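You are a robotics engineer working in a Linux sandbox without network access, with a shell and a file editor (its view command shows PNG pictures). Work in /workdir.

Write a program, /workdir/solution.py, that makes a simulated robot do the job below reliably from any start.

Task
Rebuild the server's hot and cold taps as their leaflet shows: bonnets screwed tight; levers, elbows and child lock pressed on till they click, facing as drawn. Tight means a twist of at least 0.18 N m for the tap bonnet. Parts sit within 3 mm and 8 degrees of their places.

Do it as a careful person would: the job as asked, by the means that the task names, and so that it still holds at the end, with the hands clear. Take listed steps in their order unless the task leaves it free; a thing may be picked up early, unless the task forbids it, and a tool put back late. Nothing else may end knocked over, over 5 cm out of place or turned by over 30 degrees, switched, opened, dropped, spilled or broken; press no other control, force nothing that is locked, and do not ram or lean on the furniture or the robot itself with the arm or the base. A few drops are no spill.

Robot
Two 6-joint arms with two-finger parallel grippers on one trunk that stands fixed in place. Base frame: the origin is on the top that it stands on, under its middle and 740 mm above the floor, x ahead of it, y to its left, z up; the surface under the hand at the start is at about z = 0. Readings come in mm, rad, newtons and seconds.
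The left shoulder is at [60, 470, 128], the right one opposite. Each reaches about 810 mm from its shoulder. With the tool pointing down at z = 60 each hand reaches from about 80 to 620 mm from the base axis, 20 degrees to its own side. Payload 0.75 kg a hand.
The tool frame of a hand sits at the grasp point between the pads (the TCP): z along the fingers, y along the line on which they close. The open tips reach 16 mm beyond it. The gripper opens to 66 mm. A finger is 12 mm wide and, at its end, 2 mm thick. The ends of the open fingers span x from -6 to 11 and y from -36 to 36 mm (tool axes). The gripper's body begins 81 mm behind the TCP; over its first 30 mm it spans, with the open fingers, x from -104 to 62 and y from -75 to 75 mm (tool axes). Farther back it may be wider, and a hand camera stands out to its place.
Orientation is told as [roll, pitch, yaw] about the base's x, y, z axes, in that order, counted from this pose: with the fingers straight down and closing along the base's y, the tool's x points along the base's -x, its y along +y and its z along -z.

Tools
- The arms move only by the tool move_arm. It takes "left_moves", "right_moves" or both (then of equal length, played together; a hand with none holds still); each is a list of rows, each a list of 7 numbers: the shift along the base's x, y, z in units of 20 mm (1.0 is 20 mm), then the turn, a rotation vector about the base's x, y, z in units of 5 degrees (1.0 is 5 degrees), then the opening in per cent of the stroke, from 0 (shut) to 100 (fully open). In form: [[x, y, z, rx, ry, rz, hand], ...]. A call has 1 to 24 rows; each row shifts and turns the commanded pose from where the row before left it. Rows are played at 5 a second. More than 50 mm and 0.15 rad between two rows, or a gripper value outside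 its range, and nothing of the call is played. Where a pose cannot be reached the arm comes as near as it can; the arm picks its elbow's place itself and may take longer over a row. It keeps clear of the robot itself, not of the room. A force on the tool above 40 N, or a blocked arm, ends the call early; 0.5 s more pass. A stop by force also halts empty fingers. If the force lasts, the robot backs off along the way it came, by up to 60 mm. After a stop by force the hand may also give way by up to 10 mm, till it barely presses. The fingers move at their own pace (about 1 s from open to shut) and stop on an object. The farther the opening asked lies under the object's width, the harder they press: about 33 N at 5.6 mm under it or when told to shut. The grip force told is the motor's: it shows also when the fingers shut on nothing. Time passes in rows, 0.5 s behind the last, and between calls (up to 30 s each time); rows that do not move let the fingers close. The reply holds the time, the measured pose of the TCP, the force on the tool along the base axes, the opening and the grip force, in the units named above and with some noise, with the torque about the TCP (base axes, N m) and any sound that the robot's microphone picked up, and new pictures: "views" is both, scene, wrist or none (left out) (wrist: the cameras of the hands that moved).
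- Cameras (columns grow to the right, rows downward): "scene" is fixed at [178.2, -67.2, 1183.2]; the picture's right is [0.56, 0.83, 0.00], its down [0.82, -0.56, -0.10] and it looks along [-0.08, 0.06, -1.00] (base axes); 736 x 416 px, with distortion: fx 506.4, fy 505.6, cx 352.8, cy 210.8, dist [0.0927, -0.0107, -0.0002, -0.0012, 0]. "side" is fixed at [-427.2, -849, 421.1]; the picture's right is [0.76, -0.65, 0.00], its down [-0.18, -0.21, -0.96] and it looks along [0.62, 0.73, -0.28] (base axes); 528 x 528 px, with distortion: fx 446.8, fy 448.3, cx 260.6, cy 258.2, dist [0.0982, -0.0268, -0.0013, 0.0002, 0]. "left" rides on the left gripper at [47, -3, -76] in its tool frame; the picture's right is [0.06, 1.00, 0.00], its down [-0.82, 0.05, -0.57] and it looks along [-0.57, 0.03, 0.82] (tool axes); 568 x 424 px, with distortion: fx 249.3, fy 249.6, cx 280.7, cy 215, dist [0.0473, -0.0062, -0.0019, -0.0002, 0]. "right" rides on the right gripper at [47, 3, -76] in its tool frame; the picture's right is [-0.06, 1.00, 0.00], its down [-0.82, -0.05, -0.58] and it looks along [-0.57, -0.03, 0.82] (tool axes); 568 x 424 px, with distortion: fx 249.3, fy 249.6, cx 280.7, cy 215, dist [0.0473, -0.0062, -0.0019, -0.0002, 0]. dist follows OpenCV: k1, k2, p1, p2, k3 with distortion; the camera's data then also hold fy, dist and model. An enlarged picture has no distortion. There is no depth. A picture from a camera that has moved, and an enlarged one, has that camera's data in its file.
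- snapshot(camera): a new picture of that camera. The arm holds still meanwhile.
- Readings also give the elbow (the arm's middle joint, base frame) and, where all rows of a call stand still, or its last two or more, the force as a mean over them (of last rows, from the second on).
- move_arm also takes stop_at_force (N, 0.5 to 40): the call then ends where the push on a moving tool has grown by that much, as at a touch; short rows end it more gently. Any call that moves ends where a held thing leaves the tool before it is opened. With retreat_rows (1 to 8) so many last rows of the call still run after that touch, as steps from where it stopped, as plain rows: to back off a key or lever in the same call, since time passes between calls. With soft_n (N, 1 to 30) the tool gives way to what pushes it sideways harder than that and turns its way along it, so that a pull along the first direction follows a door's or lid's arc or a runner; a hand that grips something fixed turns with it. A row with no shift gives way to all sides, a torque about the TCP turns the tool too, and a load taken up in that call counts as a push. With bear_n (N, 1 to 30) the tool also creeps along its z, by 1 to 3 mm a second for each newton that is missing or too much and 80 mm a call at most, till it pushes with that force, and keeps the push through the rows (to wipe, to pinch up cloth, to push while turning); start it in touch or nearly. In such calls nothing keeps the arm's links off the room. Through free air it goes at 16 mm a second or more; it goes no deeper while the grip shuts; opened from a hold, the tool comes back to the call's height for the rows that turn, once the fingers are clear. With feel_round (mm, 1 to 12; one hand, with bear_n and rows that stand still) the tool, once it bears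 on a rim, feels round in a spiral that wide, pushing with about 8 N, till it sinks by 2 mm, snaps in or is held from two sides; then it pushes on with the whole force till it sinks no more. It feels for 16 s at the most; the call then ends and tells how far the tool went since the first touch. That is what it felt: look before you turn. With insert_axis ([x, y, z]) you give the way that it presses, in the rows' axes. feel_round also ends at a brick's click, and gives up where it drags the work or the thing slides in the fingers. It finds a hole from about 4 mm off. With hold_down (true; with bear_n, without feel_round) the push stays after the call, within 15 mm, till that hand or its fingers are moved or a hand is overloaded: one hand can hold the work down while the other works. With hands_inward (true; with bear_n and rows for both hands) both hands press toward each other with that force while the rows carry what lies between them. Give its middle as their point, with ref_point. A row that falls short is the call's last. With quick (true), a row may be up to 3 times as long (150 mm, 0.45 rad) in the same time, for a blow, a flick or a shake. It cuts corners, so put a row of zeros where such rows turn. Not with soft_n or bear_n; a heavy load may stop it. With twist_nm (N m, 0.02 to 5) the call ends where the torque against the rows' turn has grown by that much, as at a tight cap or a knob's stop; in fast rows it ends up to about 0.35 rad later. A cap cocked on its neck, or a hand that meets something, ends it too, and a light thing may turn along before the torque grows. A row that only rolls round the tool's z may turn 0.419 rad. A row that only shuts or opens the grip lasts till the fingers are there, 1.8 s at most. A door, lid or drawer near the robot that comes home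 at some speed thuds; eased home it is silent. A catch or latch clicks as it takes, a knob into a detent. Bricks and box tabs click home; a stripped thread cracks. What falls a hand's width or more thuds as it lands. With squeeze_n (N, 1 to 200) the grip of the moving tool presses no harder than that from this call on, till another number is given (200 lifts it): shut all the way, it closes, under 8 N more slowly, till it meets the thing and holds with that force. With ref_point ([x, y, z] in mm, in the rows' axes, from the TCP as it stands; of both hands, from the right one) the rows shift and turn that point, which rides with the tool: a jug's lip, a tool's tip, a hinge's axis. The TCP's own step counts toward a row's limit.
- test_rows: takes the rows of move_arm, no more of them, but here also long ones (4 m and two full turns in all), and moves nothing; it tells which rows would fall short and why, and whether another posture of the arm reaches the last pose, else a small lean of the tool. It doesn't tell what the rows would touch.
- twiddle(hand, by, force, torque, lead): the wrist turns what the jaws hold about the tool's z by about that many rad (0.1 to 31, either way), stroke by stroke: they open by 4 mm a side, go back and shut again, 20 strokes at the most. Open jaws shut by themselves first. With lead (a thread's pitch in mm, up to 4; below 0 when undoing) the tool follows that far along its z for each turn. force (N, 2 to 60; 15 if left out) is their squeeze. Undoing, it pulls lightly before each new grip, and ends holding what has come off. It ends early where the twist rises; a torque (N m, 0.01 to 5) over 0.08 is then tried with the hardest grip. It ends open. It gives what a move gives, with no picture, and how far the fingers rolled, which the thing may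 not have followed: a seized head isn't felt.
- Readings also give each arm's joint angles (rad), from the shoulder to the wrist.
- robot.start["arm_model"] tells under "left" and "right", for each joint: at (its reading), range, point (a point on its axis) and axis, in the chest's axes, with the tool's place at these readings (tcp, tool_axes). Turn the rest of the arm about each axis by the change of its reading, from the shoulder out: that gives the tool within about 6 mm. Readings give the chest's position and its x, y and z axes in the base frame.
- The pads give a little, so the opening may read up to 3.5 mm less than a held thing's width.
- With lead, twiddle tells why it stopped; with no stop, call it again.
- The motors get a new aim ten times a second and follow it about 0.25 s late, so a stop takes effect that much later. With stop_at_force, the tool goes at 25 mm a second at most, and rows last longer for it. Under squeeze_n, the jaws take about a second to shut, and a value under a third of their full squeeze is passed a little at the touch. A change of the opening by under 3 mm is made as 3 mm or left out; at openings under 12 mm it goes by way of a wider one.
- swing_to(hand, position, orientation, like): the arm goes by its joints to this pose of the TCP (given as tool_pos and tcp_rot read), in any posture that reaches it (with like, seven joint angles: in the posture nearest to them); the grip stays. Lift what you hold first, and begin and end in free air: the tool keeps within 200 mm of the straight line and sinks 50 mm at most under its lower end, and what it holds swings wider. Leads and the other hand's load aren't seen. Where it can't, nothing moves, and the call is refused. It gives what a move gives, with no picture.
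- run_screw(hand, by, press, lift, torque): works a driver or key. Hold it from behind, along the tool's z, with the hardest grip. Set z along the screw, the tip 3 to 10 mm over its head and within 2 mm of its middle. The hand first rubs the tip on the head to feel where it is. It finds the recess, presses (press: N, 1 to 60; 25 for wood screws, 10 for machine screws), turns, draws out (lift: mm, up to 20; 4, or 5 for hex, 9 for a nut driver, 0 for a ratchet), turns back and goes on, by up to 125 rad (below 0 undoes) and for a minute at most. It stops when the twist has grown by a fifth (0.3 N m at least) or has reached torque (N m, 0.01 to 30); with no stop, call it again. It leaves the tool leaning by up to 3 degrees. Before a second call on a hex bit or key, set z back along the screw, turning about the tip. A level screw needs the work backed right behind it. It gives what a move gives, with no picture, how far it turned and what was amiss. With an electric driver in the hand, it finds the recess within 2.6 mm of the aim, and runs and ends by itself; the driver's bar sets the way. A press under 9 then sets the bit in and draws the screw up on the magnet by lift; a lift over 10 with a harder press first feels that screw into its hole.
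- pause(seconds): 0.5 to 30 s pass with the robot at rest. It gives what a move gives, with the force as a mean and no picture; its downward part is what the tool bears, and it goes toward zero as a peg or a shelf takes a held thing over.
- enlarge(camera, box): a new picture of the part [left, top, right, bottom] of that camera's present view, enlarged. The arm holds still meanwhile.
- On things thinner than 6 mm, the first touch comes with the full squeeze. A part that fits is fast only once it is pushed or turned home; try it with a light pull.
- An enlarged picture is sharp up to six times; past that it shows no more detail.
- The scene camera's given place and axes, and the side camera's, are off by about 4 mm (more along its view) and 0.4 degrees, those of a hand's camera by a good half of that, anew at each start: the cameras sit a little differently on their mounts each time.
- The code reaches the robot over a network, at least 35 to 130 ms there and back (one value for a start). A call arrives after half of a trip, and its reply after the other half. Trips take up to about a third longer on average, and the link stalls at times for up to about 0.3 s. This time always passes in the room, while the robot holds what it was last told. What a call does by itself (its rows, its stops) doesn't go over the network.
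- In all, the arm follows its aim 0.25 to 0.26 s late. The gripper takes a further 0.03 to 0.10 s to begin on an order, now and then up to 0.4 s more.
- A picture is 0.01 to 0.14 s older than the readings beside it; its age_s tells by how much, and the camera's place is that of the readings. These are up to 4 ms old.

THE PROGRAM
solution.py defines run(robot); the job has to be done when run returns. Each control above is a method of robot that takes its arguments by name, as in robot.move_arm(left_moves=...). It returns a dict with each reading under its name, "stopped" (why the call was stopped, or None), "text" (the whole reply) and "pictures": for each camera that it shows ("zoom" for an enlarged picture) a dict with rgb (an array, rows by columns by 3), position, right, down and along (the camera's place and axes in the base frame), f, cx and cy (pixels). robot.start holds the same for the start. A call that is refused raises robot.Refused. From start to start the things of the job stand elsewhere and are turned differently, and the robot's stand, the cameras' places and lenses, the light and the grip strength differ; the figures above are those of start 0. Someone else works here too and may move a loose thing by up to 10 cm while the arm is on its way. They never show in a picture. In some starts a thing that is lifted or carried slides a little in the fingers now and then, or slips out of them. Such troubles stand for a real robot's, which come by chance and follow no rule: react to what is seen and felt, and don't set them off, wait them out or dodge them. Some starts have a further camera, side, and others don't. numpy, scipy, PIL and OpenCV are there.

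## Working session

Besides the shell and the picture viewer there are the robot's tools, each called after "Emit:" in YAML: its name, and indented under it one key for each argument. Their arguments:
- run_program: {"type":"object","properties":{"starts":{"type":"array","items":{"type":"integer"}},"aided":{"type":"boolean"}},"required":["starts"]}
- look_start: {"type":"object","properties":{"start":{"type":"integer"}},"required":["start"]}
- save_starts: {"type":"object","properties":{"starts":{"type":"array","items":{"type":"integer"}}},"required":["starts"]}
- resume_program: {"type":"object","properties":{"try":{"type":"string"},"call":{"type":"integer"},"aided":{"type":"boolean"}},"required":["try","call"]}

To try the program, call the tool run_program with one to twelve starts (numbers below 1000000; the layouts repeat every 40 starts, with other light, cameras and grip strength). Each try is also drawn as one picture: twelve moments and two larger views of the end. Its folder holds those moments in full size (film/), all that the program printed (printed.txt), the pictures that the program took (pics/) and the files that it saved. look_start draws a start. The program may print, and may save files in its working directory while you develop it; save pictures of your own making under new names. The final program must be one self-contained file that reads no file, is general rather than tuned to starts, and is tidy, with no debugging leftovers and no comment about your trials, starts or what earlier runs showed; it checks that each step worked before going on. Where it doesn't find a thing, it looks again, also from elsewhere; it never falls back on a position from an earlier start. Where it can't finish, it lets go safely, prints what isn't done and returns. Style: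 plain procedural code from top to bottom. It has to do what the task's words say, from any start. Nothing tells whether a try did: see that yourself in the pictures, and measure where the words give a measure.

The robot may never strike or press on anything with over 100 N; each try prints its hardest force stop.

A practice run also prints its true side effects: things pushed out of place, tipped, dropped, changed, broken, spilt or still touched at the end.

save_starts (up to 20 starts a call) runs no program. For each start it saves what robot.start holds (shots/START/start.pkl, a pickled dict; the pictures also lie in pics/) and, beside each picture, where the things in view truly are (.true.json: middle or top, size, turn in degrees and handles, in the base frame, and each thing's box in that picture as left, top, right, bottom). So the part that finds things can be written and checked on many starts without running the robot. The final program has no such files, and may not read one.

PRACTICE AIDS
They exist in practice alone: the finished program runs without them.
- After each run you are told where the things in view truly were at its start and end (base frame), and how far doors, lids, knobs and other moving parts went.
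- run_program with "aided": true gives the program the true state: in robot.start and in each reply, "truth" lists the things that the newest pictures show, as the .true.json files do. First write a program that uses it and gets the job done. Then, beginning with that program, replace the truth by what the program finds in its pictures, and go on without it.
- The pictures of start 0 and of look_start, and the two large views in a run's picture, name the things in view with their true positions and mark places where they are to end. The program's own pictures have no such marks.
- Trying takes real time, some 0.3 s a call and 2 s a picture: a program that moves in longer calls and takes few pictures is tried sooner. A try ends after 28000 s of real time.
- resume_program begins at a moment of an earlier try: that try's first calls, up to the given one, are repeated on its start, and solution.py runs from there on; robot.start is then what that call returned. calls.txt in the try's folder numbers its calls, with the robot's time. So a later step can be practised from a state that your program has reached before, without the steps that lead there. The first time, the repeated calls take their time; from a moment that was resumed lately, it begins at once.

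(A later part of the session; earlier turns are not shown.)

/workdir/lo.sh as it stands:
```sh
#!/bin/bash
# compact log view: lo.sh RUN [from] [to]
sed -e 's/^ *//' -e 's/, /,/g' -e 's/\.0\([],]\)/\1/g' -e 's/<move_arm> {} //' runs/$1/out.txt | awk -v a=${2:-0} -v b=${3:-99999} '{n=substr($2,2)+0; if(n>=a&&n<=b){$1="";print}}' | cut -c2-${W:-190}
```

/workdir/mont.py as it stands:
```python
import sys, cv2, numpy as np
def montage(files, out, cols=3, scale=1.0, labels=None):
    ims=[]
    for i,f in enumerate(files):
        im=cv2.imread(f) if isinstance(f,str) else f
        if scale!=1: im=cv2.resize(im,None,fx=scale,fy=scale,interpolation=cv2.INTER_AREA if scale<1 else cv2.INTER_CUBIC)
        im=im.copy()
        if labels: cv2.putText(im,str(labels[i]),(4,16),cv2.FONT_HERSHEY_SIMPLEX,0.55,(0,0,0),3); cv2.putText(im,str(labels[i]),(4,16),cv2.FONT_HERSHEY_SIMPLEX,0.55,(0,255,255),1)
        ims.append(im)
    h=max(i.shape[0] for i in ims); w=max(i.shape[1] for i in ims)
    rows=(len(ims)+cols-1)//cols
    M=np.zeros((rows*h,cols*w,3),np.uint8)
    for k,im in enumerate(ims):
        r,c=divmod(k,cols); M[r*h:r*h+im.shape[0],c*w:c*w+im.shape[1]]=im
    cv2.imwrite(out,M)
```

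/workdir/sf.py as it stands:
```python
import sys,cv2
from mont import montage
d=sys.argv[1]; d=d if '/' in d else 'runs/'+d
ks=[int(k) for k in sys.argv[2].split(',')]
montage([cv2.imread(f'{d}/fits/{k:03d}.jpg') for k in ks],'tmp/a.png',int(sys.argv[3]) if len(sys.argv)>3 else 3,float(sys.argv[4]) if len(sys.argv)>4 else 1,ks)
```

Emit:
run_program:
  starts: [1054,1055,1056,1057,1058,1059,1060,1061,1062,1063,1064,1066]
  aided: true

```text
start 1054: the program ran to its end; ended at 1400 s after 900 calls; force stops 0; side effects: none; picture: runs/057_start1054/film.png
truly, at the start (base frame, mm): valve cup middle [353.0, -36.0, 10.0], turned 18.0 degrees; valve stem middle [65.0, 104.0, 26.0], turned 37.0 degrees; valve spring middle [-19.0, 135.0, 8.0], turned 91.0 degrees; sealing ring middle [356.0, 270.0, 21.0], turned -103.0 degrees; valve cup middle [311.0, -158.0, 10.0], turned -179.0 degrees; valve stem middle [269.0, 7.0, 30.0], turned -29.0 degrees; valve spring middle [362.0, -197.0, 8.0], turned -167.0 degrees; sealing ring middle [297.0, -325.0, 21.0], turned -89.0 degrees; tap bonnet middle [201.0, 352.0, 12.0], turned 24.0 degrees; red tap lever middle [194.0, -171.0, 13.0], turned -144.0 degrees; inlet elbow middle [115.0, 72.0, 8.0], turned -134.0 degrees; tap bonnet middle [34.0, -206.0, 12.0], turned -102.0 degrees; blue tap lever middle [145.0, 144.0, 10.0], turned -175.0 degrees; inlet elbow middle [388.0, -330.0, 8.0], turned -122.0 degrees; child lock button middle [79.0, -314.0, 7.0], turned 88.0 degrees; tap parts block middle [296.0, -277.0, 10.0], turned -89.0 degrees
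truly, at the end (base frame, mm): valve cup middle [242.0, -58.0, 60.0], turned 69.0 degrees; valve spring middle [243.0, 38.0, 81.0], turned 160.0 degrees; sealing ring middle [243.0, 38.0, 69.0], turned -133.0 degrees; valve cup middle [242.0, 38.0, 60.0], turned -147.0 degrees; valve stem middle [241.0, -58.0, 82.0], turned 35.0 degrees; valve spring middle [241.0, -57.0, 81.0], turned -138.0 degrees; sealing ring middle [242.0, -58.0, 69.0], turned -14.0 degrees; tap bonnet middle [242.0, 38.0, 83.0], turned 17.0 degrees; red tap lever middle [222.0, 38.0, 108.0], turned -90.0 degrees; inlet elbow middle [314.0, 38.0, 78.0], turned -89.0 degrees; tap bonnet middle [242.0, -58.0, 83.0], turned -158.0 degrees; blue tap lever middle [221.0, -58.0, 104.0], turned -91.0 degrees; inlet elbow middle [314.0, -58.0, 78.0], turned -89.0 degrees; child lock button middle [242.0, 38.0, 121.0], turned 57.0 degrees; tap parts block middle [296.0, -276.0, 10.0], turned -89.0 degrees; tap parts block middle [344.0, 220.0, 10.0], turned -103.0 degrees
Both taps are rebuilt.

start 1055: the program ran to its end; ended at 1859 s after 1226 calls; force stops 0; side effects: none; picture: runs/057_start1055/film.png
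truly, at the start (base frame, mm): valve cup middle [368.0, -69.0, 10.0], turned 155.0 degrees; valve stem middle [204.0, 156.0, 26.0], turned -168.0 degrees; valve spring middle [242.0, 288.0, 8.0], turned -27.0 degrees; sealing ring middle [316.0, 249.0, 21.0], turned -81.0 degrees; valve cup middle [9.0, -191.0, 10.0], turned -59.0 degrees; valve stem middle [118.0, 156.0, 26.0], turned 16.0 degrees; valve spring middle [398.0, 35.0, 8.0], turned -74.0 degrees; sealing ring middle [235.0, -343.0, 21.0], turned -82.0 degrees; tap bonnet middle [182.0, 305.0, 12.0], turned -120.0 degrees; red tap lever middle [26.0, -306.0, 13.0], turned -29.0 degrees; inlet elbow middle [141.0, 223.0, 8.0], turned -3.0 degrees; tap bonnet middle [118.0, -38.0, 12.0], turned -26.0 degrees; blue tap lever middle [437.0, 258.0, 10.0], turned 142.0 degrees; inlet elbow middle [118.0, -119.0, 8.0], turned 52.0 degrees; child lock button middle [127.0, 61.0, 7.0], turned -69.0 degrees; tap parts block middle [324.0, 201.0, 10.0], turned -81.0 degrees
truly, at the end (base frame, mm): valve cup middle [242.0, 38.0, 60.0], turned -159.0 degrees; valve stem middle [241.0, 38.0, 82.0], turned -163.0 degrees; valve spring middle [242.0, -58.0, 81.0], turned -52.0 degrees; sealing ring middle [242.0, 39.0, 69.0], turned -92.0 degrees; valve cup middle [242.0, -57.0, 60.0], turned -88.0 degrees; valve stem middle [242.0, -58.0, 82.0], turned 16.0 degrees; valve spring middle [241.0, 38.0, 81.0], turned -99.0 degrees; sealing ring middle [241.0, -58.0, 69.0], turned -38.0 degrees; tap bonnet middle [242.0, 38.0, 83.0], turned -121.0 degrees; red tap lever middle [222.0, 38.0, 108.0], turned -89.0 degrees; inlet elbow middle [314.0, -58.0, 78.0], turned -89.0 degrees; tap bonnet middle [242.0, -58.0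, 83.0], turned -76.0 degrees; blue tap lever middle [221.0, -58.0, 104.0], turned -89.0 degrees; inlet elbow middle [314.0, 38.0, 78.0], turned -91.0 degrees; child lock button middle [242.0, 38.0, 121.0], turned -70.0 degrees; tap parts block middle [228.0, -296.0, 10.0], turned -82.0 degrees
Both taps are rebuilt.

start 1056: the program ran to its end; ended at 1517 s after 956 calls; force stops 0; side effects: none; picture: runs/057_start1056/film.png
truly, at the start (base frame, mm): valve cup middle [175.0, 338.0, 10.0], turned -80.0 degrees; valve stem middle [287.0, 422.0, 26.0], turned 90.0 degrees; valve spring middle [243.0, 477.0, 8.0], turned -15.0 degrees; sealing ring middle [306.0, 363.0, 21.0], turned -93.0 degrees; valve cup middle [193.0, 238.0, 10.0], turned -145.0 degrees; valve stem middle [137.0, -17.0, 26.0], turned 4.0 degrees; valve spring middle [105.0, -132.0, 8.0], turned 50.0 degrees; sealing ring middle [325.0, -182.0, 21.0], turned -79.0 degrees; tap bonnet middle [22.0, 220.0, 12.0], turned 85.0 degrees; red tap lever middle [191.0, -141.0, 13.0], turned -168.0 degrees; inlet elbow middle [101.0, 316.0, 8.0], turned 97.0 degrees; tap bonnet middle [82.0, 32.0, 12.0], turned 1.0 degrees; blue tap lever middle [142.0, 93.0, 10.0], turned 78.0 degrees; inlet elbow middle [30.0, -79.0, 8.0], turned -9.0 degrees; child lock button middle [223.0, -250.0, 7.0], turned 84.0 degrees; tap parts block middle [304.0, 315.0, 10.0], turned -93.0 degrees
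truly, at the end (base frame, mm): valve cup middle [242.0, 42.0, 60.0], turned -95.0 degrees; valve stem middle [242.0, 42.0, 82.0], turned 42.0 degrees; valve spring middle [242.0, 139.0, 81.0], turned -82.0 degrees; sealing ring middle [242.0, 138.0, 69.0], turned -165.0 degrees; valve cup middle [242.0, 138.0, 60.0], turned -151.0 degrees; valve stem middle [242.0, 138.0, 82.0], turned 12.0 degrees; valve spring middle [243.0, 41.0, 81.0], turned 54.0 degrees; sealing ring middle [242.0, 42.0, 69.0], turned -25.0 degrees; tap bonnet middle [242.0, 42.0, 83.0], turned 73.0 degrees; red tap lever middle [221.0, 138.0, 108.0], turned -89.0 degrees; inlet elbow middle [314.0, 42.0, 78.0], turned -91.0 degrees; tap bonnet middle [242.0, 138.0, 83.0], turned -65.0 degrees; blue tap lever middle [222.0, 43.0, 104.0], turned -92.0 degrees; inlet elbow middle [314.0, 138.0, 78.0], turned -88.0 degrees; child lock button middle [242.0, 138.0, 121.0], turned 98.0 degrees; tap parts block middle [304.0, 315.0, 10.0], turned -93.0 degrees
Both taps are rebuilt.

start 1057: the program ran to its end; ended at 1484 s after 912 calls; force stops 2, the hardest at 40 N; side effects: none; picture: runs/057_start1057/film.png
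truly, at the start (base frame, mm): valve cup middle [352.0, 271.0, 10.0], turned 168.0 degrees; valve stem middle [479.0, 26.0, 26.0], turned 152.0 degrees; valve spring middle [326.0, 192.0, 8.0], turned 28.0 degrees; sealing ring middle [428.0, 303.0, 21.0], turned -91.0 degrees; valve cup middle [507.0, -221.0, 10.0], turned -134.0 degrees; valve stem middle [319.0, -184.0, 26.0], turned -111.0 degrees; valve spring middle [411.0, -306.0, 8.0], turned 102.0 degrees; sealing ring middle [379.0, -234.0, 21.0], turned -104.0 degrees; tap bonnet middle [552.0, 349.0, 12.0], turned -83.0 degrees; red tap lever middle [289.0, -248.0, 13.0], turned -116.0 degrees; inlet elbow middle [252.0, 194.0, 8.0], turned -129.0 degrees; tap bonnet middle [78.0, -133.0, 12.0], turned 58.0 degrees; blue tap lever middle [443.0, 388.0, 10.0], turned 158.0 degrees; inlet elbow middle [122.0, -25.0, 8.0], turned 35.0 degrees; child lock button middle [467.0, -237.0, 7.0], turned -93.0 degrees; tap parts block middle [427.0, 255.0, 10.0], turned -91.0 degrees
truly, at the end (base frame, mm): valve cup middle [342.0, 88.0, 60.0], turned 139.0 degrees; valve stem middle [342.0, 88.0, 82.0], turned 153.0 degrees; valve spring middle [342.0, 87.0, 81.0], turned 9.0 degrees; sealing ring middle [342.0, 87.0, 69.0], turned -105.0 degrees; valve cup middle [342.0, -9.0, 60.0], turned -89.0 degrees; valve stem middle [342.0, -9.0, 82.0], turned -98.0 degrees; valve spring middle [342.0, -8.0, 81.0], turned 127.0 degrees; sealing ring middle [341.0, -8.0, 69.0], turned -59.0 degrees; tap bonnet middle [342.0, 88.0, 83.0], turned -128.0 degrees; red tap lever middle [322.0, 88.0, 108.0], turned -91.0 degrees; inlet elbow middle [414.0, 88.0, 78.0], turned -90.0 degrees; tap bonnet middle [342.0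, -8.0, 83.0], turned 0.0 degrees; blue tap lever middle [322.0, -9.0, 104.0], turned -87.0 degrees; inlet elbow middle [414.0, -8.0, 78.0], turned -90.0 degrees; child lock button middle [342.0, 88.0, 121.0], turned -63.0 degrees; tap parts block middle [427.0, 255.0, 10.0], turned -91.0 degrees
Both taps are rebuilt.

start 1058: the program ran to its end; ended at 1681 s after 1084 calls; force stops 1, the hardest at 40 N; side effects: none; picture: runs/057_start1058/film.png
truly, at the start (base frame, mm): valve cup middle [277.0, -58.0, 10.0], turned 155.0 degrees; valve stem middle [469.0, 483.0, 26.0], turned -145.0 degrees; valve spring middle [241.0, 324.0, 8.0], turned -47.0 degrees; sealing ring middle [372.0, 407.0, 21.0], turned -100.0 degrees; valve cup middle [518.0, -166.0, 10.0], turned 148.0 degrees; valve stem middle [281.0, -5.0, 26.0], turned -123.0 degrees; valve spring middle [214.0, -165.0, 8.0], turned 145.0 degrees; sealing ring middle [433.0, -175.0, 21.0], turned -99.0 degrees; tap bonnet middle [444.0, 382.0, 12.0], turned 25.0 degrees; red tap lever middle [347.0, -146.0, 13.0], turned 108.0 degrees; inlet elbow middle [479.0, 185.0, 8.0], turned -70.0 degrees; tap bonnet middle [328.0, -209.0, 12.0], turned 74.0 degrees; blue tap lever middle [214.0, 114.0, 10.0], turned -122.0 degrees; inlet elbow middle [336.0, -69.0, 8.0], turned 110.0 degrees; child lock button middle [138.0, 11.0, 7.0], turned 111.0 degrees; tap parts block middle [441.0, -128.0, 10.0], turned -99.0 degrees
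truly, at the end (base frame, mm): valve cup middle [342.0, 138.0, 60.0], turned -171.0 degrees; valve stem middle [342.0, 41.0, 82.0], turned 152.0 degrees; valve spring middle [342.0, 138.0, 81.0], turned -47.0 degrees; sealing ring middle [342.0, 139.0, 69.0], turned -128.0 degrees; valve cup middle [342.0, 42.0, 60.0], turned 175.0 degrees; valve stem middle [342.0, 138.0, 82.0], turned -89.0 degrees; valve spring middle [343.0, 42.0, 81.0], turned 135.0 degrees; sealing ring middle [341.0, 42.0, 69.0], turned 3.0 degrees; tap bonnet middle [342.0, 138.0, 83.0], turned -4.0 degrees; red tap lever middle [322.0, 138.0, 108.0], turned -91.0 degrees; inlet elbow middle [414.0, 42.0, 78.0], turned -92.0 degrees; tap bonnet middle [342.0, 42.0, 83.0], turned 90.0 degrees; blue tap lever middle [322.0, 42.0, 104.0], turned -89.0 degrees; inlet elbow middle [414.0, 138.0, 78.0], turned -88.0 degrees; child lock button middle [342.0, 138.0, 121.0], turned 145.0 degrees; tap parts block middle [364.0, 360.0, 10.0], turned -100.0 degrees
Both taps are rebuilt.

start 1059: the program ran to its end; ended at 1321 s after 935 calls; force stops 0; side effects: none; picture: runs/057_start1059/film.png
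truly, at the start (base frame, mm): valve cup middle [161.0, 174.0, 10.0], turned 112.0 degrees; valve stem middle [271.0, -91.0, 26.0], turned -98.0 degrees; valve spring middle [468.0, 134.0, 8.0], turned 1.0 degrees; sealing ring middle [436.0, 295.0, 21.0], turned -70.0 degrees; valve cup middle [237.0, -55.0, 10.0], turned -88.0 degrees; valve stem middle [439.0, -150.0, 26.0], turned -156.0 degrees; valve spring middle [478.0, -40.0, 8.0], turned -19.0 degrees; sealing ring middle [377.0, -336.0, 21.0], turned -83.0 degrees; tap bonnet middle [342.0, 176.0, 12.0], turned -95.0 degrees; red tap lever middle [253.0, 38.0, 13.0], turned -64.0 degrees; inlet elbow middle [189.0, -34.0, 8.0], turned -10.0 degrees; tap bonnet middle [567.0, -248.0, 12.0], turned 3.0 degrees; blue tap lever middle [327.0, 254.0, 10.0], turned 81.0 degrees; inlet elbow middle [281.0, -178.0, 8.0], turned 43.0 degrees; child lock button middle [147.0, -250.0, 7.0], turned -79.0 degrees; tap parts block middle [371.0, -288.0, 10.0], turned -83.0 degrees
truly, at the end (base frame, mm): valve cup middle [342.0, 38.0, 60.0], turned 140.0 degrees; valve stem middle [342.0, -59.0, 82.0], turned -109.0 degrees; valve spring middle [341.0, 38.0, 81.0], turned -9.0 degrees; sealing ring middle [342.0, 38.0, 69.0], turned -84.0 degrees; valve cup middle [342.0, -58.0, 60.0], turned -116.0 degrees; valve stem middle [342.0, 38.0, 82.0], turned -137.0 degrees; valve spring middle [342.0, -59.0, 81.0], turned 7.0 degrees; sealing ring middle [341.0, -58.0, 69.0], turned -34.0 degrees; tap bonnet middle [342.0, 38.0, 83.0], turned 113.0 degrees; red tap lever middle [321.0, 38.0, 108.0], turned -90.0 degrees; inlet elbow middle [414.0, 38.0, 78.0], turned -89.0 degrees; tap bonnet middle [342.0, -58.0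, 83.0], turned 45.0 degrees; blue tap lever middle [322.0, -59.0, 104.0], turned -89.0 degrees; inlet elbow middle [414.0, -59.0, 78.0], turned -94.0 degrees; child lock button middle [342.0, 38.0, 121.0], turned -92.0 degrees; tap parts block middle [371.0, -289.0, 10.0], turned -84.0 degrees
Both taps are rebuilt.

start 1060: the program ran to its end; ended at 1675 s after 975 calls; force stops 1, the hardest at 40 N; side effects: none; picture: runs/057_start1060/film.png
truly, at the start (base frame, mm): valve cup middle [426.0, 117.0, 10.0], turned 79.0 degrees; valve stem middle [428.0, -77.0, 26.0], turned -177.0 degrees; valve spring middle [326.0, 371.0, 8.0], turned -18.0 degrees; sealing ring middle [357.0, 308.0, 21.0], turned -83.0 degrees; valve cup middle [160.0, 81.0, 10.0], turned -80.0 degrees; valve stem middle [155.0, 6.0, 26.0], turned -41.0 degrees; valve spring middle [253.0, -240.0, 8.0], turned -151.0 degrees; sealing ring middle [422.0, -245.0, 21.0], turned -86.0 degrees; tap bonnet middle [260.0, 279.0, 12.0], turned -154.0 degrees; red tap lever middle [335.0, -205.0, 13.0], turned 49.0 degrees; inlet elbow middle [437.0, 266.0, 8.0], turned -72.0 degrees; tap bonnet middle [284.0, -132.0, 12.0], turned 122.0 degrees; blue tap lever middle [188.0, 185.0, 10.0], turned 149.0 degrees; inlet elbow middle [92.0, -304.0, 8.0], turned -98.0 degrees; child lock button middle [163.0, -325.0, 7.0], turned -87.0 degrees; tap parts block middle [419.0, -197.0, 10.0], turned -86.0 degrees
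truly, at the end (base frame, mm): valve cup middle [292.0, -8.0, 60.0], turned 57.0 degrees; valve stem middle [292.0, -8.0, 82.0], turned -158.0 degrees; valve spring middle [292.0, 89.0, 81.0], turned -69.0 degrees; sealing ring middle [292.0, 88.0, 69.0], turned -90.0 degrees; valve cup middle [292.0, 88.0, 60.0], turned -66.0 degrees; valve stem middle [293.0, 88.0, 82.0], turned -27.0 degrees; valve spring middle [292.0, -9.0, 81.0], turned -140.0 degrees; sealing ring middle [292.0, -9.0, 69.0], turned -41.0 degrees; tap bonnet middle [292.0, 88.0, 83.0], turned -169.0 degrees; red tap lever middle [272.0, 88.0, 108.0], turned -91.0 degrees; inlet elbow middle [364.0, -8.0, 78.0], turned -88.0 degrees; tap bonnet middle [292.0, -8.0, 83.0], turned 63.0 degrees; blue tap lever middle [272.0, -7.0, 104.0], turned -94.0 degrees; inlet elbow middle [364.0, 88.0, 78.0], turned -90.0 degrees; child lock button middle [292.0, 88.0, 121.0], turned 136.0 degrees; tap parts block middle [363.0, 260.0, 10.0], turned -83.0 degrees
Both taps are rebuilt.

start 1061: the program ran to its end; ended at 1396 s after 920 calls; force stops 0; side effects: none; picture: runs/057_start1061/film.png
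truly, at the start (base frame, mm): valve cup middle [389.0, 228.0, 10.0], turned 2.0 degrees; valve stem middle [101.0, 41.0, 26.0], turned 169.0 degrees; valve spring middle [77.0, 263.0, 8.0], turned -114.0 degrees; sealing ring middle [279.0, 311.0, 21.0], turned -90.0 degrees; valve cup middle [257.0, -374.0, 10.0], turned -143.0 degrees; valve stem middle [296.0, -256.0, 34.0], turned -143.0 degrees; valve spring middle [198.0, -320.0, 8.0], turned -13.0 degrees; sealing ring middle [326.0, -309.0, 21.0], turned -80.0 degrees; tap bonnet middle [232.0, 142.0, 12.0], turned 95.0 degrees; red tap lever middle [134.0, -91.0, 13.0], turned 128.0 degrees; inlet elbow middle [147.0, 104.0, 8.0], turned -63.0 degrees; tap bonnet middle [191.0, -188.0, 12.0], turned 69.0 degrees; blue tap lever middle [174.0, 260.0, 10.0], turned 65.0 degrees; inlet elbow middle [-14.0, -141.0, 8.0], turned -144.0 degrees; child lock button middle [58.0, -238.0, 7.0], turned 175.0 degrees; tap leaflet middle [529.0, -61.0, 133.0], turned -84.0 degrees
truly, at the end (base frame, mm): valve cup middle [242.0, 38.0, 60.0], turned -33.0 degrees; valve stem middle [242.0, 38.0, 82.0], turned -143.0 degrees; valve spring middle [243.0, 39.0, 81.0], turned -97.0 degrees; sealing ring middle [242.0, 38.0, 69.0], turned -119.0 degrees; valve cup middle [242.0, -58.0, 60.0], turned -116.0 degrees; valve stem middle [242.0, -58.0, 82.0], turned -131.0 degrees; valve spring middle [242.0, -59.0, 81.0], turned 12.0 degrees; sealing ring middle [242.0, -59.0, 69.0], turned -32.0 degrees; tap bonnet middle [242.0, 38.0, 83.0], turned 95.0 degrees; red tap lever middle [222.0, 38.0, 108.0], turned -91.0 degrees; inlet elbow middle [314.0, 38.0, 78.0], turned -88.0 degrees; tap bonnet middle [242.0,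 -58.0, 83.0], turned 13.0 degrees; blue tap lever middle [221.0, -58.0, 104.0], turned -90.0 degrees; inlet elbow middle [314.0, -58.0, 78.0], turned -91.0 degrees; child lock button middle [242.0, 38.0, 121.0], turned 152.0 degrees; tap parts block middle [279.0, 263.0, 10.0], turned -90.0 degrees
Both taps are rebuilt.

start 1062: the program ran to its end; ended at 1489 s after 941 calls; force stops 0; side effects: none; picture: runs/057_start1062/film.png
truly, at the start (base frame, mm): valve cup middle [258.0, -81.0, 10.0], turned -3.0 degrees; valve stem middle [193.0, 243.0, 26.0], turned -176.0 degrees; valve spring middle [405.0, 96.0, 6.0], turned 85.0 degrees; sealing ring middle [320.0, 421.0, 21.0], turned -108.0 degrees; valve cup middle [217.0, -256.0, 10.0], turned -31.0 degrees; valve stem middle [56.0, -201.0, 26.0], turned -148.0 degrees; valve spring middle [232.0, -168.0, 8.0], turned 68.0 degrees; sealing ring middle [329.0, -174.0, 21.0], turned -97.0 degrees; tap bonnet middle [410.0, 366.0, 12.0], turned 177.0 degrees; red tap lever middle [237.0, -313.0, 13.0], turned -63.0 degrees; inlet elbow middle [456.0, 425.0, 8.0], turned 21.0 degrees; tap bonnet middle [476.0, -114.0, 12.0], turned -147.0 degrees; blue tap lever middle [180.0, 300.0, 10.0], turned 98.0 degrees; inlet elbow middle [161.0, -119.0, 8.0], turned -94.0 degrees; child lock button middle [144.0, 25.0, 7.0], turned -17.0 degrees; tap parts block middle [335.0, -126.0, 10.0], turned -97.0 degrees
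truly, at the end (base frame, mm): valve cup middle [292.0, 138.0, 60.0], turned -2.0 degrees; valve stem middle [292.0, 138.0, 82.0], turned -173.0 degrees; valve spring middle [291.0, 138.0, 81.0], turned 109.0 degrees; sealing ring middle [292.0, 138.0, 69.0], turned -136.0 degrees; valve cup middle [291.0, 42.0, 60.0], turned -7.0 degrees; valve stem middle [291.0, 42.0, 82.0], turned -177.0 degrees; valve spring middle [292.0, 42.0, 81.0], turned 79.0 degrees; sealing ring middle [292.0, 42.0, 69.0], turned -35.0 degrees; tap bonnet middle [292.0, 138.0, 83.0], turned 135.0 degrees; red tap lever middle [272.0, 138.0, 108.0], turned -91.0 degrees; inlet elbow middle [364.0, 138.0, 78.0], turned -89.0 degrees; tap bonnet middle [292.0, 42.0, 83.0], turned -132.0 degrees; blue tap lever middle [272.0, 42.0, 104.0], turned -91.0 degrees; inlet elbow middle [364.0, 42.0, 78.0], turned -89.0 degrees; child lock button middle [292.0, 138.0, 121.0], turned -1.0 degrees; tap parts block middle [305.0, 375.0, 10.0], turned -108.0 degrees
Both taps are rebuilt.

start 1063: the program ran to its end; ended at 1383 s after 909 calls; force stops 0; side effects: none; picture: runs/057_start1063/film.png
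truly, at the start (base frame, mm): valve cup middle [384.0, 266.0, 10.0], turned -131.0 degrees; valve stem middle [275.0, -39.0, 30.0], turned 97.0 degrees; valve spring middle [143.0, 157.0, 8.0], turned -159.0 degrees; sealing ring middle [303.0, 339.0, 21.0], turned -85.0 degrees; valve cup middle [144.0, -344.0, 10.0], turned 57.0 degrees; valve stem middle [157.0, 119.0, 26.0], turned -68.0 degrees; valve spring middle [142.0, -247.0, 8.0], turned 130.0 degrees; sealing ring middle [245.0, -263.0, 21.0], turned -74.0 degrees; tap bonnet middle [362.0, 432.0, 12.0], turned 143.0 degrees; red tap lever middle [90.0, 144.0, 13.0], turned -160.0 degrees; inlet elbow middle [278.0, 472.0, 8.0], turned -164.0 degrees; tap bonnet middle [87.0, 8.0, 12.0], turned 102.0 degrees; blue tap lever middle [223.0, 236.0, 10.0], turned -146.0 degrees; inlet elbow middle [369.0, -329.0, 8.0], turned -11.0 degrees; child lock button middle [171.0, -27.0, 7.0], turned 31.0 degrees; tap parts block middle [307.0, 292.0, 10.0], turned -85.0 degrees
truly, at the end (base frame, mm): valve cup middle [242.0, 89.0, 60.0], turned -172.0 degrees; valve stem middle [242.0, -8.0, 82.0], turned 152.0 degrees; valve spring middle [242.0, 88.0, 81.0], turned -156.0 degrees; sealing ring middle [242.0, 88.0, 69.0], turned -115.0 degrees; valve stem middle [242.0, 89.0, 82.0], turned -51.0 degrees; valve spring middle [243.0, -8.0, 81.0], turned 133.0 degrees; sealing ring middle [242.0, -8.0, 69.0], turned -45.0 degrees; tap bonnet middle [242.0, -8.0, 83.0], turned 65.0 degrees; red tap lever middle [221.0, 88.0, 108.0], turned -90.0 degrees; inlet elbow middle [314.0, -8.0, 78.0], turned -89.0 degrees; tap bonnet middle [242.0, 88.0, 83.0], turned 53.0 degrees; blue tap lever middle [222.0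, -8.0, 104.0], turned -91.0 degrees; inlet elbow middle [314.0, 88.0, 78.0], turned -89.0 degrees; child lock button middle [242.0, 88.0, 121.0], turned 64.0 degrees; tap parts block middle [308.0, 292.0, 10.0], turned -85.0 degrees; tap parts block middle [232.0, -217.0, 10.0], turned -74.0 degrees
Both taps are rebuilt.

start 1064: the program ran to its end; ended at 1563 s after 974 calls; force stops 1, the hardest at 40 N; side effects: none; picture: runs/057_start1064/film.png
truly, at the start (base frame, mm): valve cup middle [471.0, 220.0, 10.0], turned 2.0 degrees; valve stem middle [482.0, -2.0, 26.0], turned -110.0 degrees; valve spring middle [483.0, 66.0, 8.0], turned -105.0 degrees; sealing ring middle [327.0, 294.0, 21.0], turned -60.0 degrees; valve cup middle [241.0, -168.0, 10.0], turned -123.0 degrees; valve stem middle [356.0, -339.0, 26.0], turned -160.0 degrees; valve spring middle [346.0, -228.0, 8.0], turned 31.0 degrees; sealing ring middle [495.0, -187.0, 21.0], turned -99.0 degrees; tap bonnet middle [185.0, 5.0, 12.0], turned 57.0 degrees; red tap lever middle [505.0, -312.0, 13.0], turned 35.0 degrees; inlet elbow middle [369.0, 119.0, 10.0], turned 34.0 degrees; tap bonnet middle [338.0, -277.0, 12.0], turned -25.0 degrees; blue tap lever middle [208.0, 190.0, 10.0], turned 146.0 degrees; inlet elbow middle [154.0, -118.0, 8.0], turned 154.0 degrees; child lock button middle [446.0, -250.0, 7.0], turned -152.0 degrees; tap parts block middle [351.0, 252.0, 10.0], turned -60.0 degrees
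truly, at the end (base frame, mm): valve cup middle [342.0, 38.0, 60.0], turned -37.0 degrees; valve stem middle [342.0, 37.0, 82.0], turned -95.0 degrees; valve spring middle [342.0, 38.0, 81.0], turned -124.0 degrees; sealing ring middle [342.0, 38.0, 69.0], turned -30.0 degrees; valve cup middle [342.0, -58.0, 60.0], turned -126.0 degrees; valve stem middle [342.0, -58.0, 82.0], turned -137.0 degrees; valve spring middle [342.0, -57.0, 81.0], turned 35.0 degrees; sealing ring middle [342.0, -58.0, 69.0], turned -120.0 degrees; tap bonnet middle [342.0, 38.0, 83.0], turned -80.0 degrees; red tap lever middle [322.0, 38.0, 108.0], turned -90.0 degrees; inlet elbow middle [414.0, -58.0, 78.0], turned -92.0 degrees; tap bonnet middle [342.0, -58.0, 83.0], turned -35.0 degrees; blue tap lever middle [321.0, -58.0, 104.0], turned -91.0 degrees; inlet elbow middle [414.0, 38.0, 78.0], turned -90.0 degrees; child lock button middle [342.0, 38.0, 121.0], turned -122.0 degrees; tap parts block middle [351.0, 252.0, 10.0], turned -61.0 degrees
Both taps are rebuilt.

start 1066: the program ran to its end; ended at 1933 s after 1201 calls; force stops 0; side effects: none; picture: runs/057_start1066/film.png
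truly, at the start (base frame, mm): valve cup middle [136.0, 140.0, 10.0], turned -111.0 degrees; valve stem middle [283.0, 366.0, 26.0], turned -32.0 degrees; valve spring middle [290.0, 86.0, 6.0], turned 85.0 degrees; sealing ring middle [473.0, 362.0, 21.0], turned -111.0 degrees; valve cup middle [205.0, 20.0, 10.0], turned 81.0 degrees; valve stem middle [312.0, 224.0, 26.0], turned 15.0 degrees; valve spring middle [300.0, -71.0, 8.0], turned 98.0 degrees; sealing ring middle [402.0, -237.0, 21.0], turned -99.0 degrees; tap bonnet middle [349.0, 281.0, 12.0], turned -38.0 degrees; red tap lever middle [272.0, -165.0, 13.0], turned 10.0 degrees; inlet elbow middle [444.0, 111.0, 10.0], turned -15.0 degrees; tap bonnet middle [76.0, -122.0, 12.0], turned 175.0 degrees; blue tap lever middle [231.0, 172.0, 10.0], turned 175.0 degrees; inlet elbow middle [470.0, -6.0, 8.0], turned 32.0 degrees; child lock button middle [459.0, -75.0, 7.0], turned -32.0 degrees; tap parts block middle [456.0, 318.0, 10.0], turned -111.0 degrees
truly, at the end (base frame, mm): valve cup middle [342.0, 138.0, 60.0], turned -71.0 degrees; valve stem middle [342.0, 42.0, 82.0], turned -93.0 degrees; valve spring middle [341.0, 43.0, 81.0], turned 57.0 degrees; sealing ring middle [342.0, 138.0, 69.0], turned -138.0 degrees; valve cup middle [342.0, 42.0, 60.0], turned 98.0 degrees; valve stem middle [342.0, 138.0, 82.0], turned 15.0 degrees; valve spring middle [342.0, 138.0, 81.0], turned 112.0 degrees; sealing ring middle [342.0, 43.0, 69.0], turned -1.0 degrees; tap bonnet middle [342.0, 138.0, 83.0], turned -92.0 degrees; red tap lever middle [322.0, 138.0, 108.0], turned -90.0 degrees; inlet elbow middle [414.0, 42.0, 78.0], turned -91.0 degrees; tap bonnet middle [342.0, 42.0,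 83.0], turned -110.0 degrees; blue tap lever middle [322.0, 42.0, 104.0], turned -90.0 degrees; inlet elbow middle [414.0, 138.0, 78.0], turned -87.0 degrees; child lock button middle [342.0, 138.0, 121.0], turned 57.0 degrees; tap parts block middle [456.0, 318.0, 10.0], turned -111.0 degrees
Both taps are rebuilt.
```

```bash
cd /workdir && for d in runs/05[57]_*; do echo ${d#runs/} snaps $(grep -c "snap" $d/out.txt) noclick $(grep -c "clicked False" $d/out.txt) cracks $(grep -c crack $d/out.txt) thuds $(grep -c thud $d/out.txt); done | awk '{printf "%s ", $0; if(NR%2==0)print ""}'; python an.py 057 125 | grep -v "elbow #.* held q0.4\|ring #.*INSPECT ring.*True\|lever.*True q0.[789].* tilt[56] "
```

```text
055_start1028 snaps 5 noclick 0 cracks 0 thuds 0 055_start1036 snaps 5 noclick 0 cracks 0 thuds 0 
055_start1038 snaps 5 noclick 0 cracks 0 thuds 0 055_start1041 snaps 5 noclick 0 cracks 0 thuds 0 
055_start1043 snaps 5 noclick 0 cracks 0 thuds 0 055_start1044 snaps 0 noclick 0 cracks 0 thuds 0 
055_start1045 snaps 5 noclick 0 cracks 0 thuds 0 055_start1048 snaps 5 noclick 0 cracks 0 thuds 0 
055_start1049 snaps 5 noclick 0 cracks 0 thuds 0 055_start1050 snaps 5 noclick 0 cracks 0 thuds 0 
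055_start1051 snaps 5 noclick 0 cracks 0 thuds 0 055_start1053 snaps 5 noclick 0 cracks 0 thuds 0 
057_start1054 snaps 5 noclick 0 cracks 0 thuds 0 057_start1055 snaps 5 noclick 0 cracks 0 thuds 0 
057_start1056 snaps 5 noclick 0 cracks 0 thuds 0 057_start1057 snaps 5 noclick 0 cracks 0 thuds 0 
057_start1058 snaps 5 noclick 0 cracks 0 thuds 0 057_start1059 snaps 5 noclick 0 cracks 0 thuds 0 
057_start1060 snaps 5 noclick 0 cracks 0 thuds 0 057_start1061 snaps 5 noclick 0 cracks 0 thuds 0 
057_start1062 snaps 5 noclick 0 cracks 0 thuds 0 057_start1063 snaps 5 noclick 0 cracks 0 thuds 0 
057_start1064 snaps 5 noclick 0 cracks 0 thuds 0 057_start1066 snaps 5 noclick 0 cracks 0 thuds 0 
057_start1054 1400.0 #900 END cpu 214
057_start1055 1859.4 #1226 END cpu 329
  elbow #693 NOT HELD q0.36 w10.9 d [0,0,0] [0,0,0] pic103 TRUE [315,38] z[82,111] yaw-90 tilt1
  elbow #697 NOT HELD q0.48 w10.9 d [0,0,0] [0,0,0] pic104 TRUE [314,40] z[91,119] yaw-90 tilt1
  elbow #697 PUT BACK elbow
  elbow #704 MOVE FAILED
  elbow #729 PUT BACK elbow
  elbow #736 MOVE FAILED
  elbow #753 held q0.62 w14.8 d [0.3,-0.1,0.1] [0,0,-5] pic116
  elbow #925 <move_arm> {'bear_n': 6,'feel_round': 4,'insert_axis': [0,0,-1]} the left tool went since the first touch: [0.5,1,-9.2] 
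  elbow #932 INSPECT elbow 1 True q0.85 col1.00 [-0.6,0.1,1] tilt0 turn-5 pic155 TRUE [314,37] z[65,93] yaw-95 tilt0
  elbow #967 left hand OOR: row 7 (row 7: the arm would meet the robot's body; short by 5.0 mm and 0.0 rad)
057_start1056 1517.4 #956 END cpu 277
  elbow #708 left hand OOR: row 19 (row 19: the arm would meet the robot's body; short by 17.0 mm and 0.0 rad)
  elbow #710 MOVE FAILED
  elbow #718 left hand OOR: row 5 (row 5: the arm would meet the robot's body; short by 5.0 mm and 0.0 rad)
  elbow #720 MOVE FAILED
057_start1057 1483.6 #912 END cpu 270
057_start1058 1681.2 #1084 END cpu 294
  elbow #648 held q0.73 w31.1 d [-3,-0.1,-0.6] [1,1,0] pic88
  elbow #650 stopped in row 10 (left hand): the held thing left the tool [cmd=meas]
  elbow #651 NOT HELD q0.24 w0.0 d [-0,-0,-0] [0,0,0] pic89 TRUE [311,-13] z[4,23] yaw69 tilt90
  elbow #651 PUT BACK elbow
  elbow #656 MOVE FAILED
  elbow #662 INSPECT elbow 1 False q1.00 col0.00 [0,0,0] tilt0 turn0 pic90 TRUE [479,185] z[-3,19] yaw-70 tilt90
  elbow #668 INSPECT elbow -1 False q1.00 col0.00 [0,0,0] tilt0 turn0 pic91 TRUE [311,-13] z[4,23] yaw69 tilt90
  elbow #688 held q0.89 w24.1 d [-0.2,0.3,1.2] [0,6,0] pic95
  elbow #861 <move_arm> {'bear_n': 6,'feel_round': 4,'insert_axis': [0,0,-1]} the left tool went since the first touch: [3.4,0.6,-6] 
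  elbow #868 INSPECT elbow -1 True q0.81 col0.98 [-0.8,0.2,6.1] tilt15 turn-7 pic128 TRUE [417,41] z[62,100] yaw-97 tilt15
  elbow #896 <move_arm> {'bear_n': 6,'feel_round': 4,'insert_axis': [0,0,-1]} the left tool went since the first touch: [-0.3,0,-8.2]
057_start1059 1320.5 #935 END cpu 142
  elbow #766 INSPECT elbow -1 True q0.80 col0.92 [-0.3,0,-0.2] tilt0 turn-4 pic112 TRUE [414,-59] z[64,92] yaw-94 tilt0
057_start1060 1674.8 #975 END cpu 300
  elbow #580 right hand OOR: row 1 (row 1: the arm would meet the robot's body; short by 6.0 mm and 0.0 rad)
  elbow #582 MOVE FAILED
  elbow #592 right hand OOR: row 2 (row 2: the arm would meet the robot's body; short by 5.0 mm and 0.0 rad)
  elbow #594 MOVE FAILED
  blue l #892 held q0.41 w21.2 d [-0.1,0.2,0.5] [0,0,0] pic145
  blue l #894 held q0.45 w21.2 d [-0.1,0.1,1] [0,-1,0] pic146
057_start1061 1396.3 #920 END cpu 155
  red le #782 look False q0.12 col0.00 d [0,0,0] pic116
  red le #783 MOVE FAILED
057_start1062 1489.1 #941 END cpu 196
  spring #262 held q0.79 w12.5 d [-2.7,0.2,7] [0,3,0] pic46
  elbow #667 <move_arm> {'bear_n': 6,'feel_round': 4,'insert_axis': [0,0,-1]} the left tool went since the first touch: [-0.9,1.9,-10
057_start1063 1382.9 #909 END cpu 198
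057_start1064 1562.9 #974 END cpu 271
  ring #270 stopped in row 15 (right hand): the held thing left the tool [cmd=meas]
  ring #271 NOT HELD q0.29 w0.0 d [-0,-0,0] [0,0,0] pic49 TRUE [335,-233] z[0,5] yaw-145 tilt0
  ring #271 PUT BACK ring
  ring #276 MOVE FAILED
  ring #282 INSPECT ring 1 False q1.00 col0.00 [-0,0,0] tilt0 turn0 pic50 TRUE [327,294] z[18,23] yaw-60 tilt0
  ring #288 INSPECT ring -1 False q1.00 col0.00 [0,0,0] tilt0 turn0 pic51 TRUE [335,-233] z[0,5] yaw-145 tilt0
  ring #351 SEARCHED ['ring'] missing [] ['ring[336,-236,2] q0.72']
  elbow #709 INSPECT elbow 1 True q0.81 col1.00 [-0.6,0.3,1.4] tilt0 turn4 pic106 TRUE [414,39] z[65,93] yaw-85 tilt0
  elbow #759 held q0.86 w23.8 d [-1.1,0.2,2.3] [0,-7,0] pic112
057_start1066 1933.0 #1201 END cpu 328
  spring #179 look False q0.07 col0.00 d [0,0,0] pic33
  spring #180 MOVE FAILED
  spring #242 INSPECT spring 1 False q1.00 col0.50 [0,0,0] tilt0 turn0 pic46 TRUE [340,43] z[73,89] yaw-62 tilt0
  spring #257 SEARCHED ['spring'] missing [] ['spring[351,-122,7] q0.85']
  ring #465 FASTEN FAILED ring 1
  elbow #922 held q0.76 w22.6 d [-1.4,0.1,2.6] [-1,1,0] pic128
  lock #1126 settle failed [1,3.3] [0.8,0.9,0.8,0,1.4,-0] [14.2,12.8,0.4]
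  lock #1127 MOVE FAILED
```

```bash
cd /workdir && W=175 ./lo.sh 057_start1055 668 765 | grep -v "look True"; echo; W=150 ./lo.sh 057_start1066 330 500 | grep "INSPECT\|FAIL\|==" | sed 's/us q[^ ]* [^ ]* //'; grep -h "force\b\|stopped" runs/057_start10{57,58,60,64}/out.txt | cut -c1-170
```

```text
#673 closer elbow[0,200,15] q1.00 -> ['elbow[146,223,10] q0.86 up-0.0','elbow[-4,196,15] q0.82n'] pic98
#673 == elbow[-4,196,15] q0.82n side 1 left cost 1.1 0.2 sort [0,0,0] q [-1.8,0,2.3,-0,0.8,0.8]
#684 grip w16.8 f5.7 miss [0.5,0]
#687 held q0.58 w13.7 d [-0.8,0.1,0.7] [0,-1,-1] pic101
#690 held q0.66 w13.7 d [0,-0,-0.1] [0,0,0] pic102
#693 NOT HELD q0.36 w10.9 d [0,0,0] [0,0,0] pic103 TRUE [315,38] z[82,111] yaw-90 tilt1
#693 STUCK elbow None attempt 0
#697 NOT HELD q0.48 w10.9 d [0,0,0] [0,0,0] pic104 TRUE [314,40] z[91,119] yaw-90 tilt1
#697 PUT BACK elbow
#704 MOVE FAILED
#707 closer elbow[-3,197,15] q1.00 -> ['elbow[146,223,10] q0.86 up-0.0','elbow[-5,195,15] q0.89n'] pic105
#707 == elbow[-5,195,15] q0.89n side 1 left cost 1.1 0.2 sort [0,0,0] q [-1.8,0,2.3,-0,0.8,0.8]
#716 grip w14.4 f5.3 miss [0.6,0.6]
#719 held q0.70 w14.4 d [-0.4,0.2,0.6] [0,-1,0] pic108
#722 held q0.77 w14.4 d [0.1,-0,-0.1] [0,0,0] pic109
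#725 NOT HELD q0.38 w11.3 d [0,-0,0] [0,0,0] pic110 TRUE [314,39] z[79,108] yaw-90 tilt1
#725 STUCK elbow None attempt 0
#729 NOT HELD q0.42 w11.3 d [0,-0,0] [0,0,0] pic111 TRUE [314,39] z[93,121] yaw-90 tilt0
#729 PUT BACK elbow
#736 MOVE FAILED
#739 closer elbow[-5,196,15] q1.00 -> ['elbow[146,223,10] q0.86 up-0.0','elbow[-5,195,15] q0.90n'] pic112
#739 == elbow[-5,195,15] q0.90n side 1 left cost 1.1 0.2 sort [0,0,0] q [-1.8,0,2.3,-0,0.8,0.8]
#747 grip w15.2 f5.6 miss [0.1,0.2]
#750 held q0.78 w14.8 d [-0.2,0.1,0.4] [0,0,0] pic115
#753 held q0.62 w14.8 d [0.3,-0.1,0.1] [0,0,-5] pic116
#756 NOT HELD q0.44 w11.3 d [0,0,0] [0,0,0] pic117 TRUE [313,40] z[80,109] yaw-89 tilt1
#756 STUCK elbow None attempt 0
#760 NOT HELD q0.46 w11.3 d [0,0,0] [0,0,0] pic118 TRUE [314,39] z[91,119] yaw-89 tilt1
#760 PUT BACK elbow

#347 INSPECT ring 1 True q0.78 col1.00 [-0,-0.2,10.5] tilt24 turn1 pic62 TRUE [343,137] z[69,90] yaw-134 tilt25
#365 INSPECT ring 1 True q0.76 col1.00 [0.3,-0.4,10.3] tilt28 turn1 pic63 TRUE [343,137] z[68,91] yaw-133 tilt28
#381 INSPECT ring 1 True q0.80 col1.00 [-0.2,0.2,10.3] tilt19 turn2 pic64 TRUE [343,137] z[71,88] yaw-132 tilt20
#399 INSPECT ring 1 True q0.78 col1.00 [0.1,0.2,10.7] tilt22 turn1 pic65 TRUE [343,137] z[70,90] yaw-132 tilt23
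#415 INSPECT ring 1 True q0.76 col1.00 [0.2,-0.2,10.3] tilt26 turn1 pic66 TRUE [343,137] z[69,90] yaw-133 tilt27
#432 INSPECT ring 1 True q0.77 col1.00 [0.3,-0.2,10.4] tilt27 turn5 pic67 TRUE [343,137] z[69,90] yaw-132 tilt27
#448 INSPECT ring 1 True q0.79 col1.00 [0.1,0.1,10.5] tilt22 turn1 pic68 TRUE [343,137] z[70,90] yaw-133 tilt23
#465 INSPECT ring 1 True q0.78 col1.00 [0.4,-0.5,10.4] tilt29 turn5 pic69 TRUE [343,136] z[68,91] yaw-136 tilt29
#465 FASTEN FAILED ring 1
#468 INSPECT ring 1 True q0.77 col1.00 [0.4,-0.4,10.3] tilt29 turn5 pic70 TRUE [343,136] z[68,91] yaw-136 tilt29
#484 INSPECT ring 1 True q0.82 col1.00 [-0.4,0.3,9.4] tilt15 turn0 pic71 TRUE [342,138] z[71,86] yaw-137 tilt16
1213.8 #741   <move_arm> {} heard: snap | stopped in row 6 (right hand): the force on the tool passed its limit at 40 N  [cmd=meas]
1394.8 #844   <move_arm> {} heard: snap | stopped in row 7 (right hand): the force on the tool passed its limit at 40 N  [cmd=meas]
 913.0 #650   <move_arm> {} stopped in row 10 (left hand): the held thing left the tool [cmd=meas]
1361.1 #861   <move_arm> {'bear_n': 6, 'feel_round': 4, 'insert_axis': [0, 0, -1]} the left tool went since the first touch: [3.4, 0.6, -6.0] | stopped in row 3 (left han
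1405.0 #896   <move_arm> {'bear_n': 6, 'feel_round': 4, 'insert_axis': [0, 0, -1]} the left tool went since the first touch: [-0.3, 0.0, -8.2] | stopped in row 3 (left ha
1425.3 #912   <move_arm> {} heard: snap | stopped in row 6 (left hand): the force on the tool passed its limit at 40 N  [cmd=meas]
1599.3 #925   <move_arm> {} heard: snap | stopped in row 6 (right hand): the force on the tool passed its limit at 40 N  [cmd=meas]
 376.4 #270   <move_arm> {} stopped in row 15 (right hand): the held thing left the tool [cmd=meas]
1141.3 #737   <move_arm> {} heard: snap | stopped in row 6 (left hand): the force on the tool passed its limit at 40 N  [cmd=meas]
```

```bash
cd /workdir && W=150 ./lo.sh 057_start1055 761 935 | grep "==\|NOT HELD\|STUCK\|FELT" | cut -c1-130; W=175 ./lo.sh 057_start1066 347 400 | sed 's/us q[^ ]* [^ ]* //'; ./py sf.py 057_start1055 100,101,102,103,104,109,110,117 4 0.9
```

```text
#770 == elbow[-7,195,15] q0.90n side 1 left cost 1.1 0.1 sort [0,0,0] q [-1.8,0,2.3,0,0.8,0.6]
#787 NOT HELD q0.36 w10.9 d [-0,-0,-0] [0,0,0] pic124 TRUE [314,40] z[80,109] yaw-90 tilt1
#787 STUCK elbow None attempt 0
#791 NOT HELD q0.41 w10.9 d [-0,-0,-0] [0,0,0] pic125 TRUE [315,38] z[92,121] yaw-90 tilt1
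#801 == elbow[-8,193,15] q0.91n side 1 left cost 1.1 0.1 sort [0,0,0] q [-1.8,0,2.3,0,0.8,0.6]
#819 NOT HELD q0.44 w11.3 d [0,-0,0] [0,0,0] pic131 TRUE [314,40] z[80,109] yaw-88 tilt1
#819 STUCK elbow None attempt 0
#823 NOT HELD q0.44 w11.3 d [0,-0,0] [0,0,0] pic132 TRUE [314,39] z[92,120] yaw-88 tilt1
#833 == elbow[-9,193,15] q0.94n side 1 left cost 1.1 0.1 sort [0,0,0] q [-1.8,0,2.2,0,0.9,0.5]
#849 NOT HELD q0.35 w10.9 d [0,0,0] [0,0,0] pic138 TRUE [315,38] z[81,109] yaw-90 tilt2
#849 STUCK elbow None attempt 0
#853 NOT HELD q0.35 w10.9 d [0,0,0] [0,0,0] pic139 TRUE [314,39] z[91,119] yaw-90 tilt1
#863 == elbow[-8,190,15] q0.90n side 1 left cost 1.1 0.1 sort [0,0,0] q [-1.8,0,2.2,0,0.9,0.6]
#880 NOT HELD q0.39 w10.9 d [0,0,0] [0,0,0] pic145 TRUE [314,38] z[80,108] yaw-90 tilt1
#880 STUCK elbow None attempt 0
#884 NOT HELD q0.40 w10.9 d [0,0,0] [0,0,0] pic146 TRUE [314,38] z[91,119] yaw-90 tilt0
#894 == elbow[-10,189,15] q0.91n side 1 left cost 1.1 0.1 sort [0,0,0] q [-1.8,0,2.2,0,0.9,0.6]
#915 STUCK elbow 6.8 attempt 0
#926 FELT [308.4,37.9,94.1] True w16.8
#347 INSPECT ring 1 True q0.78 col1.00 [-0,-0.2,10.5] tilt24 turn1 pic62 TRUE [343,137] z[69,90] yaw-134 tilt25
#352 down on ring left h12.8 roll3 True us q0.82 [-0.1,0.1,0.4]
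#358 light grip w36.6 f5.2
#365 INSPECT ring 1 True q0.76 col1.00 [0.3,-0.4,10.3] tilt28 turn1 pic63 TRUE [343,137] z[68,91] yaw-133 tilt28
#372 down on ring left h12.6 roll5 True us q0.83 [-0,0.1,0.3]
#374 light grip w36.4 f9.0
#381 INSPECT ring 1 True q0.80 col1.00 [-0.2,0.2,10.3] tilt19 turn2 pic64 TRUE [343,137] z[71,88] yaw-132 tilt20
#386 down on ring left h12.7 roll6 True us q0.82 [-0.2,0.1,0.2]
#392 light grip w36.4 f8.9
#399 INSPECT ring 1 True q0.78 col1.00 [0.1,0.2,10.7] tilt22 turn1 pic65 TRUE [343,137] z[70,90] yaw-132 tilt23
```

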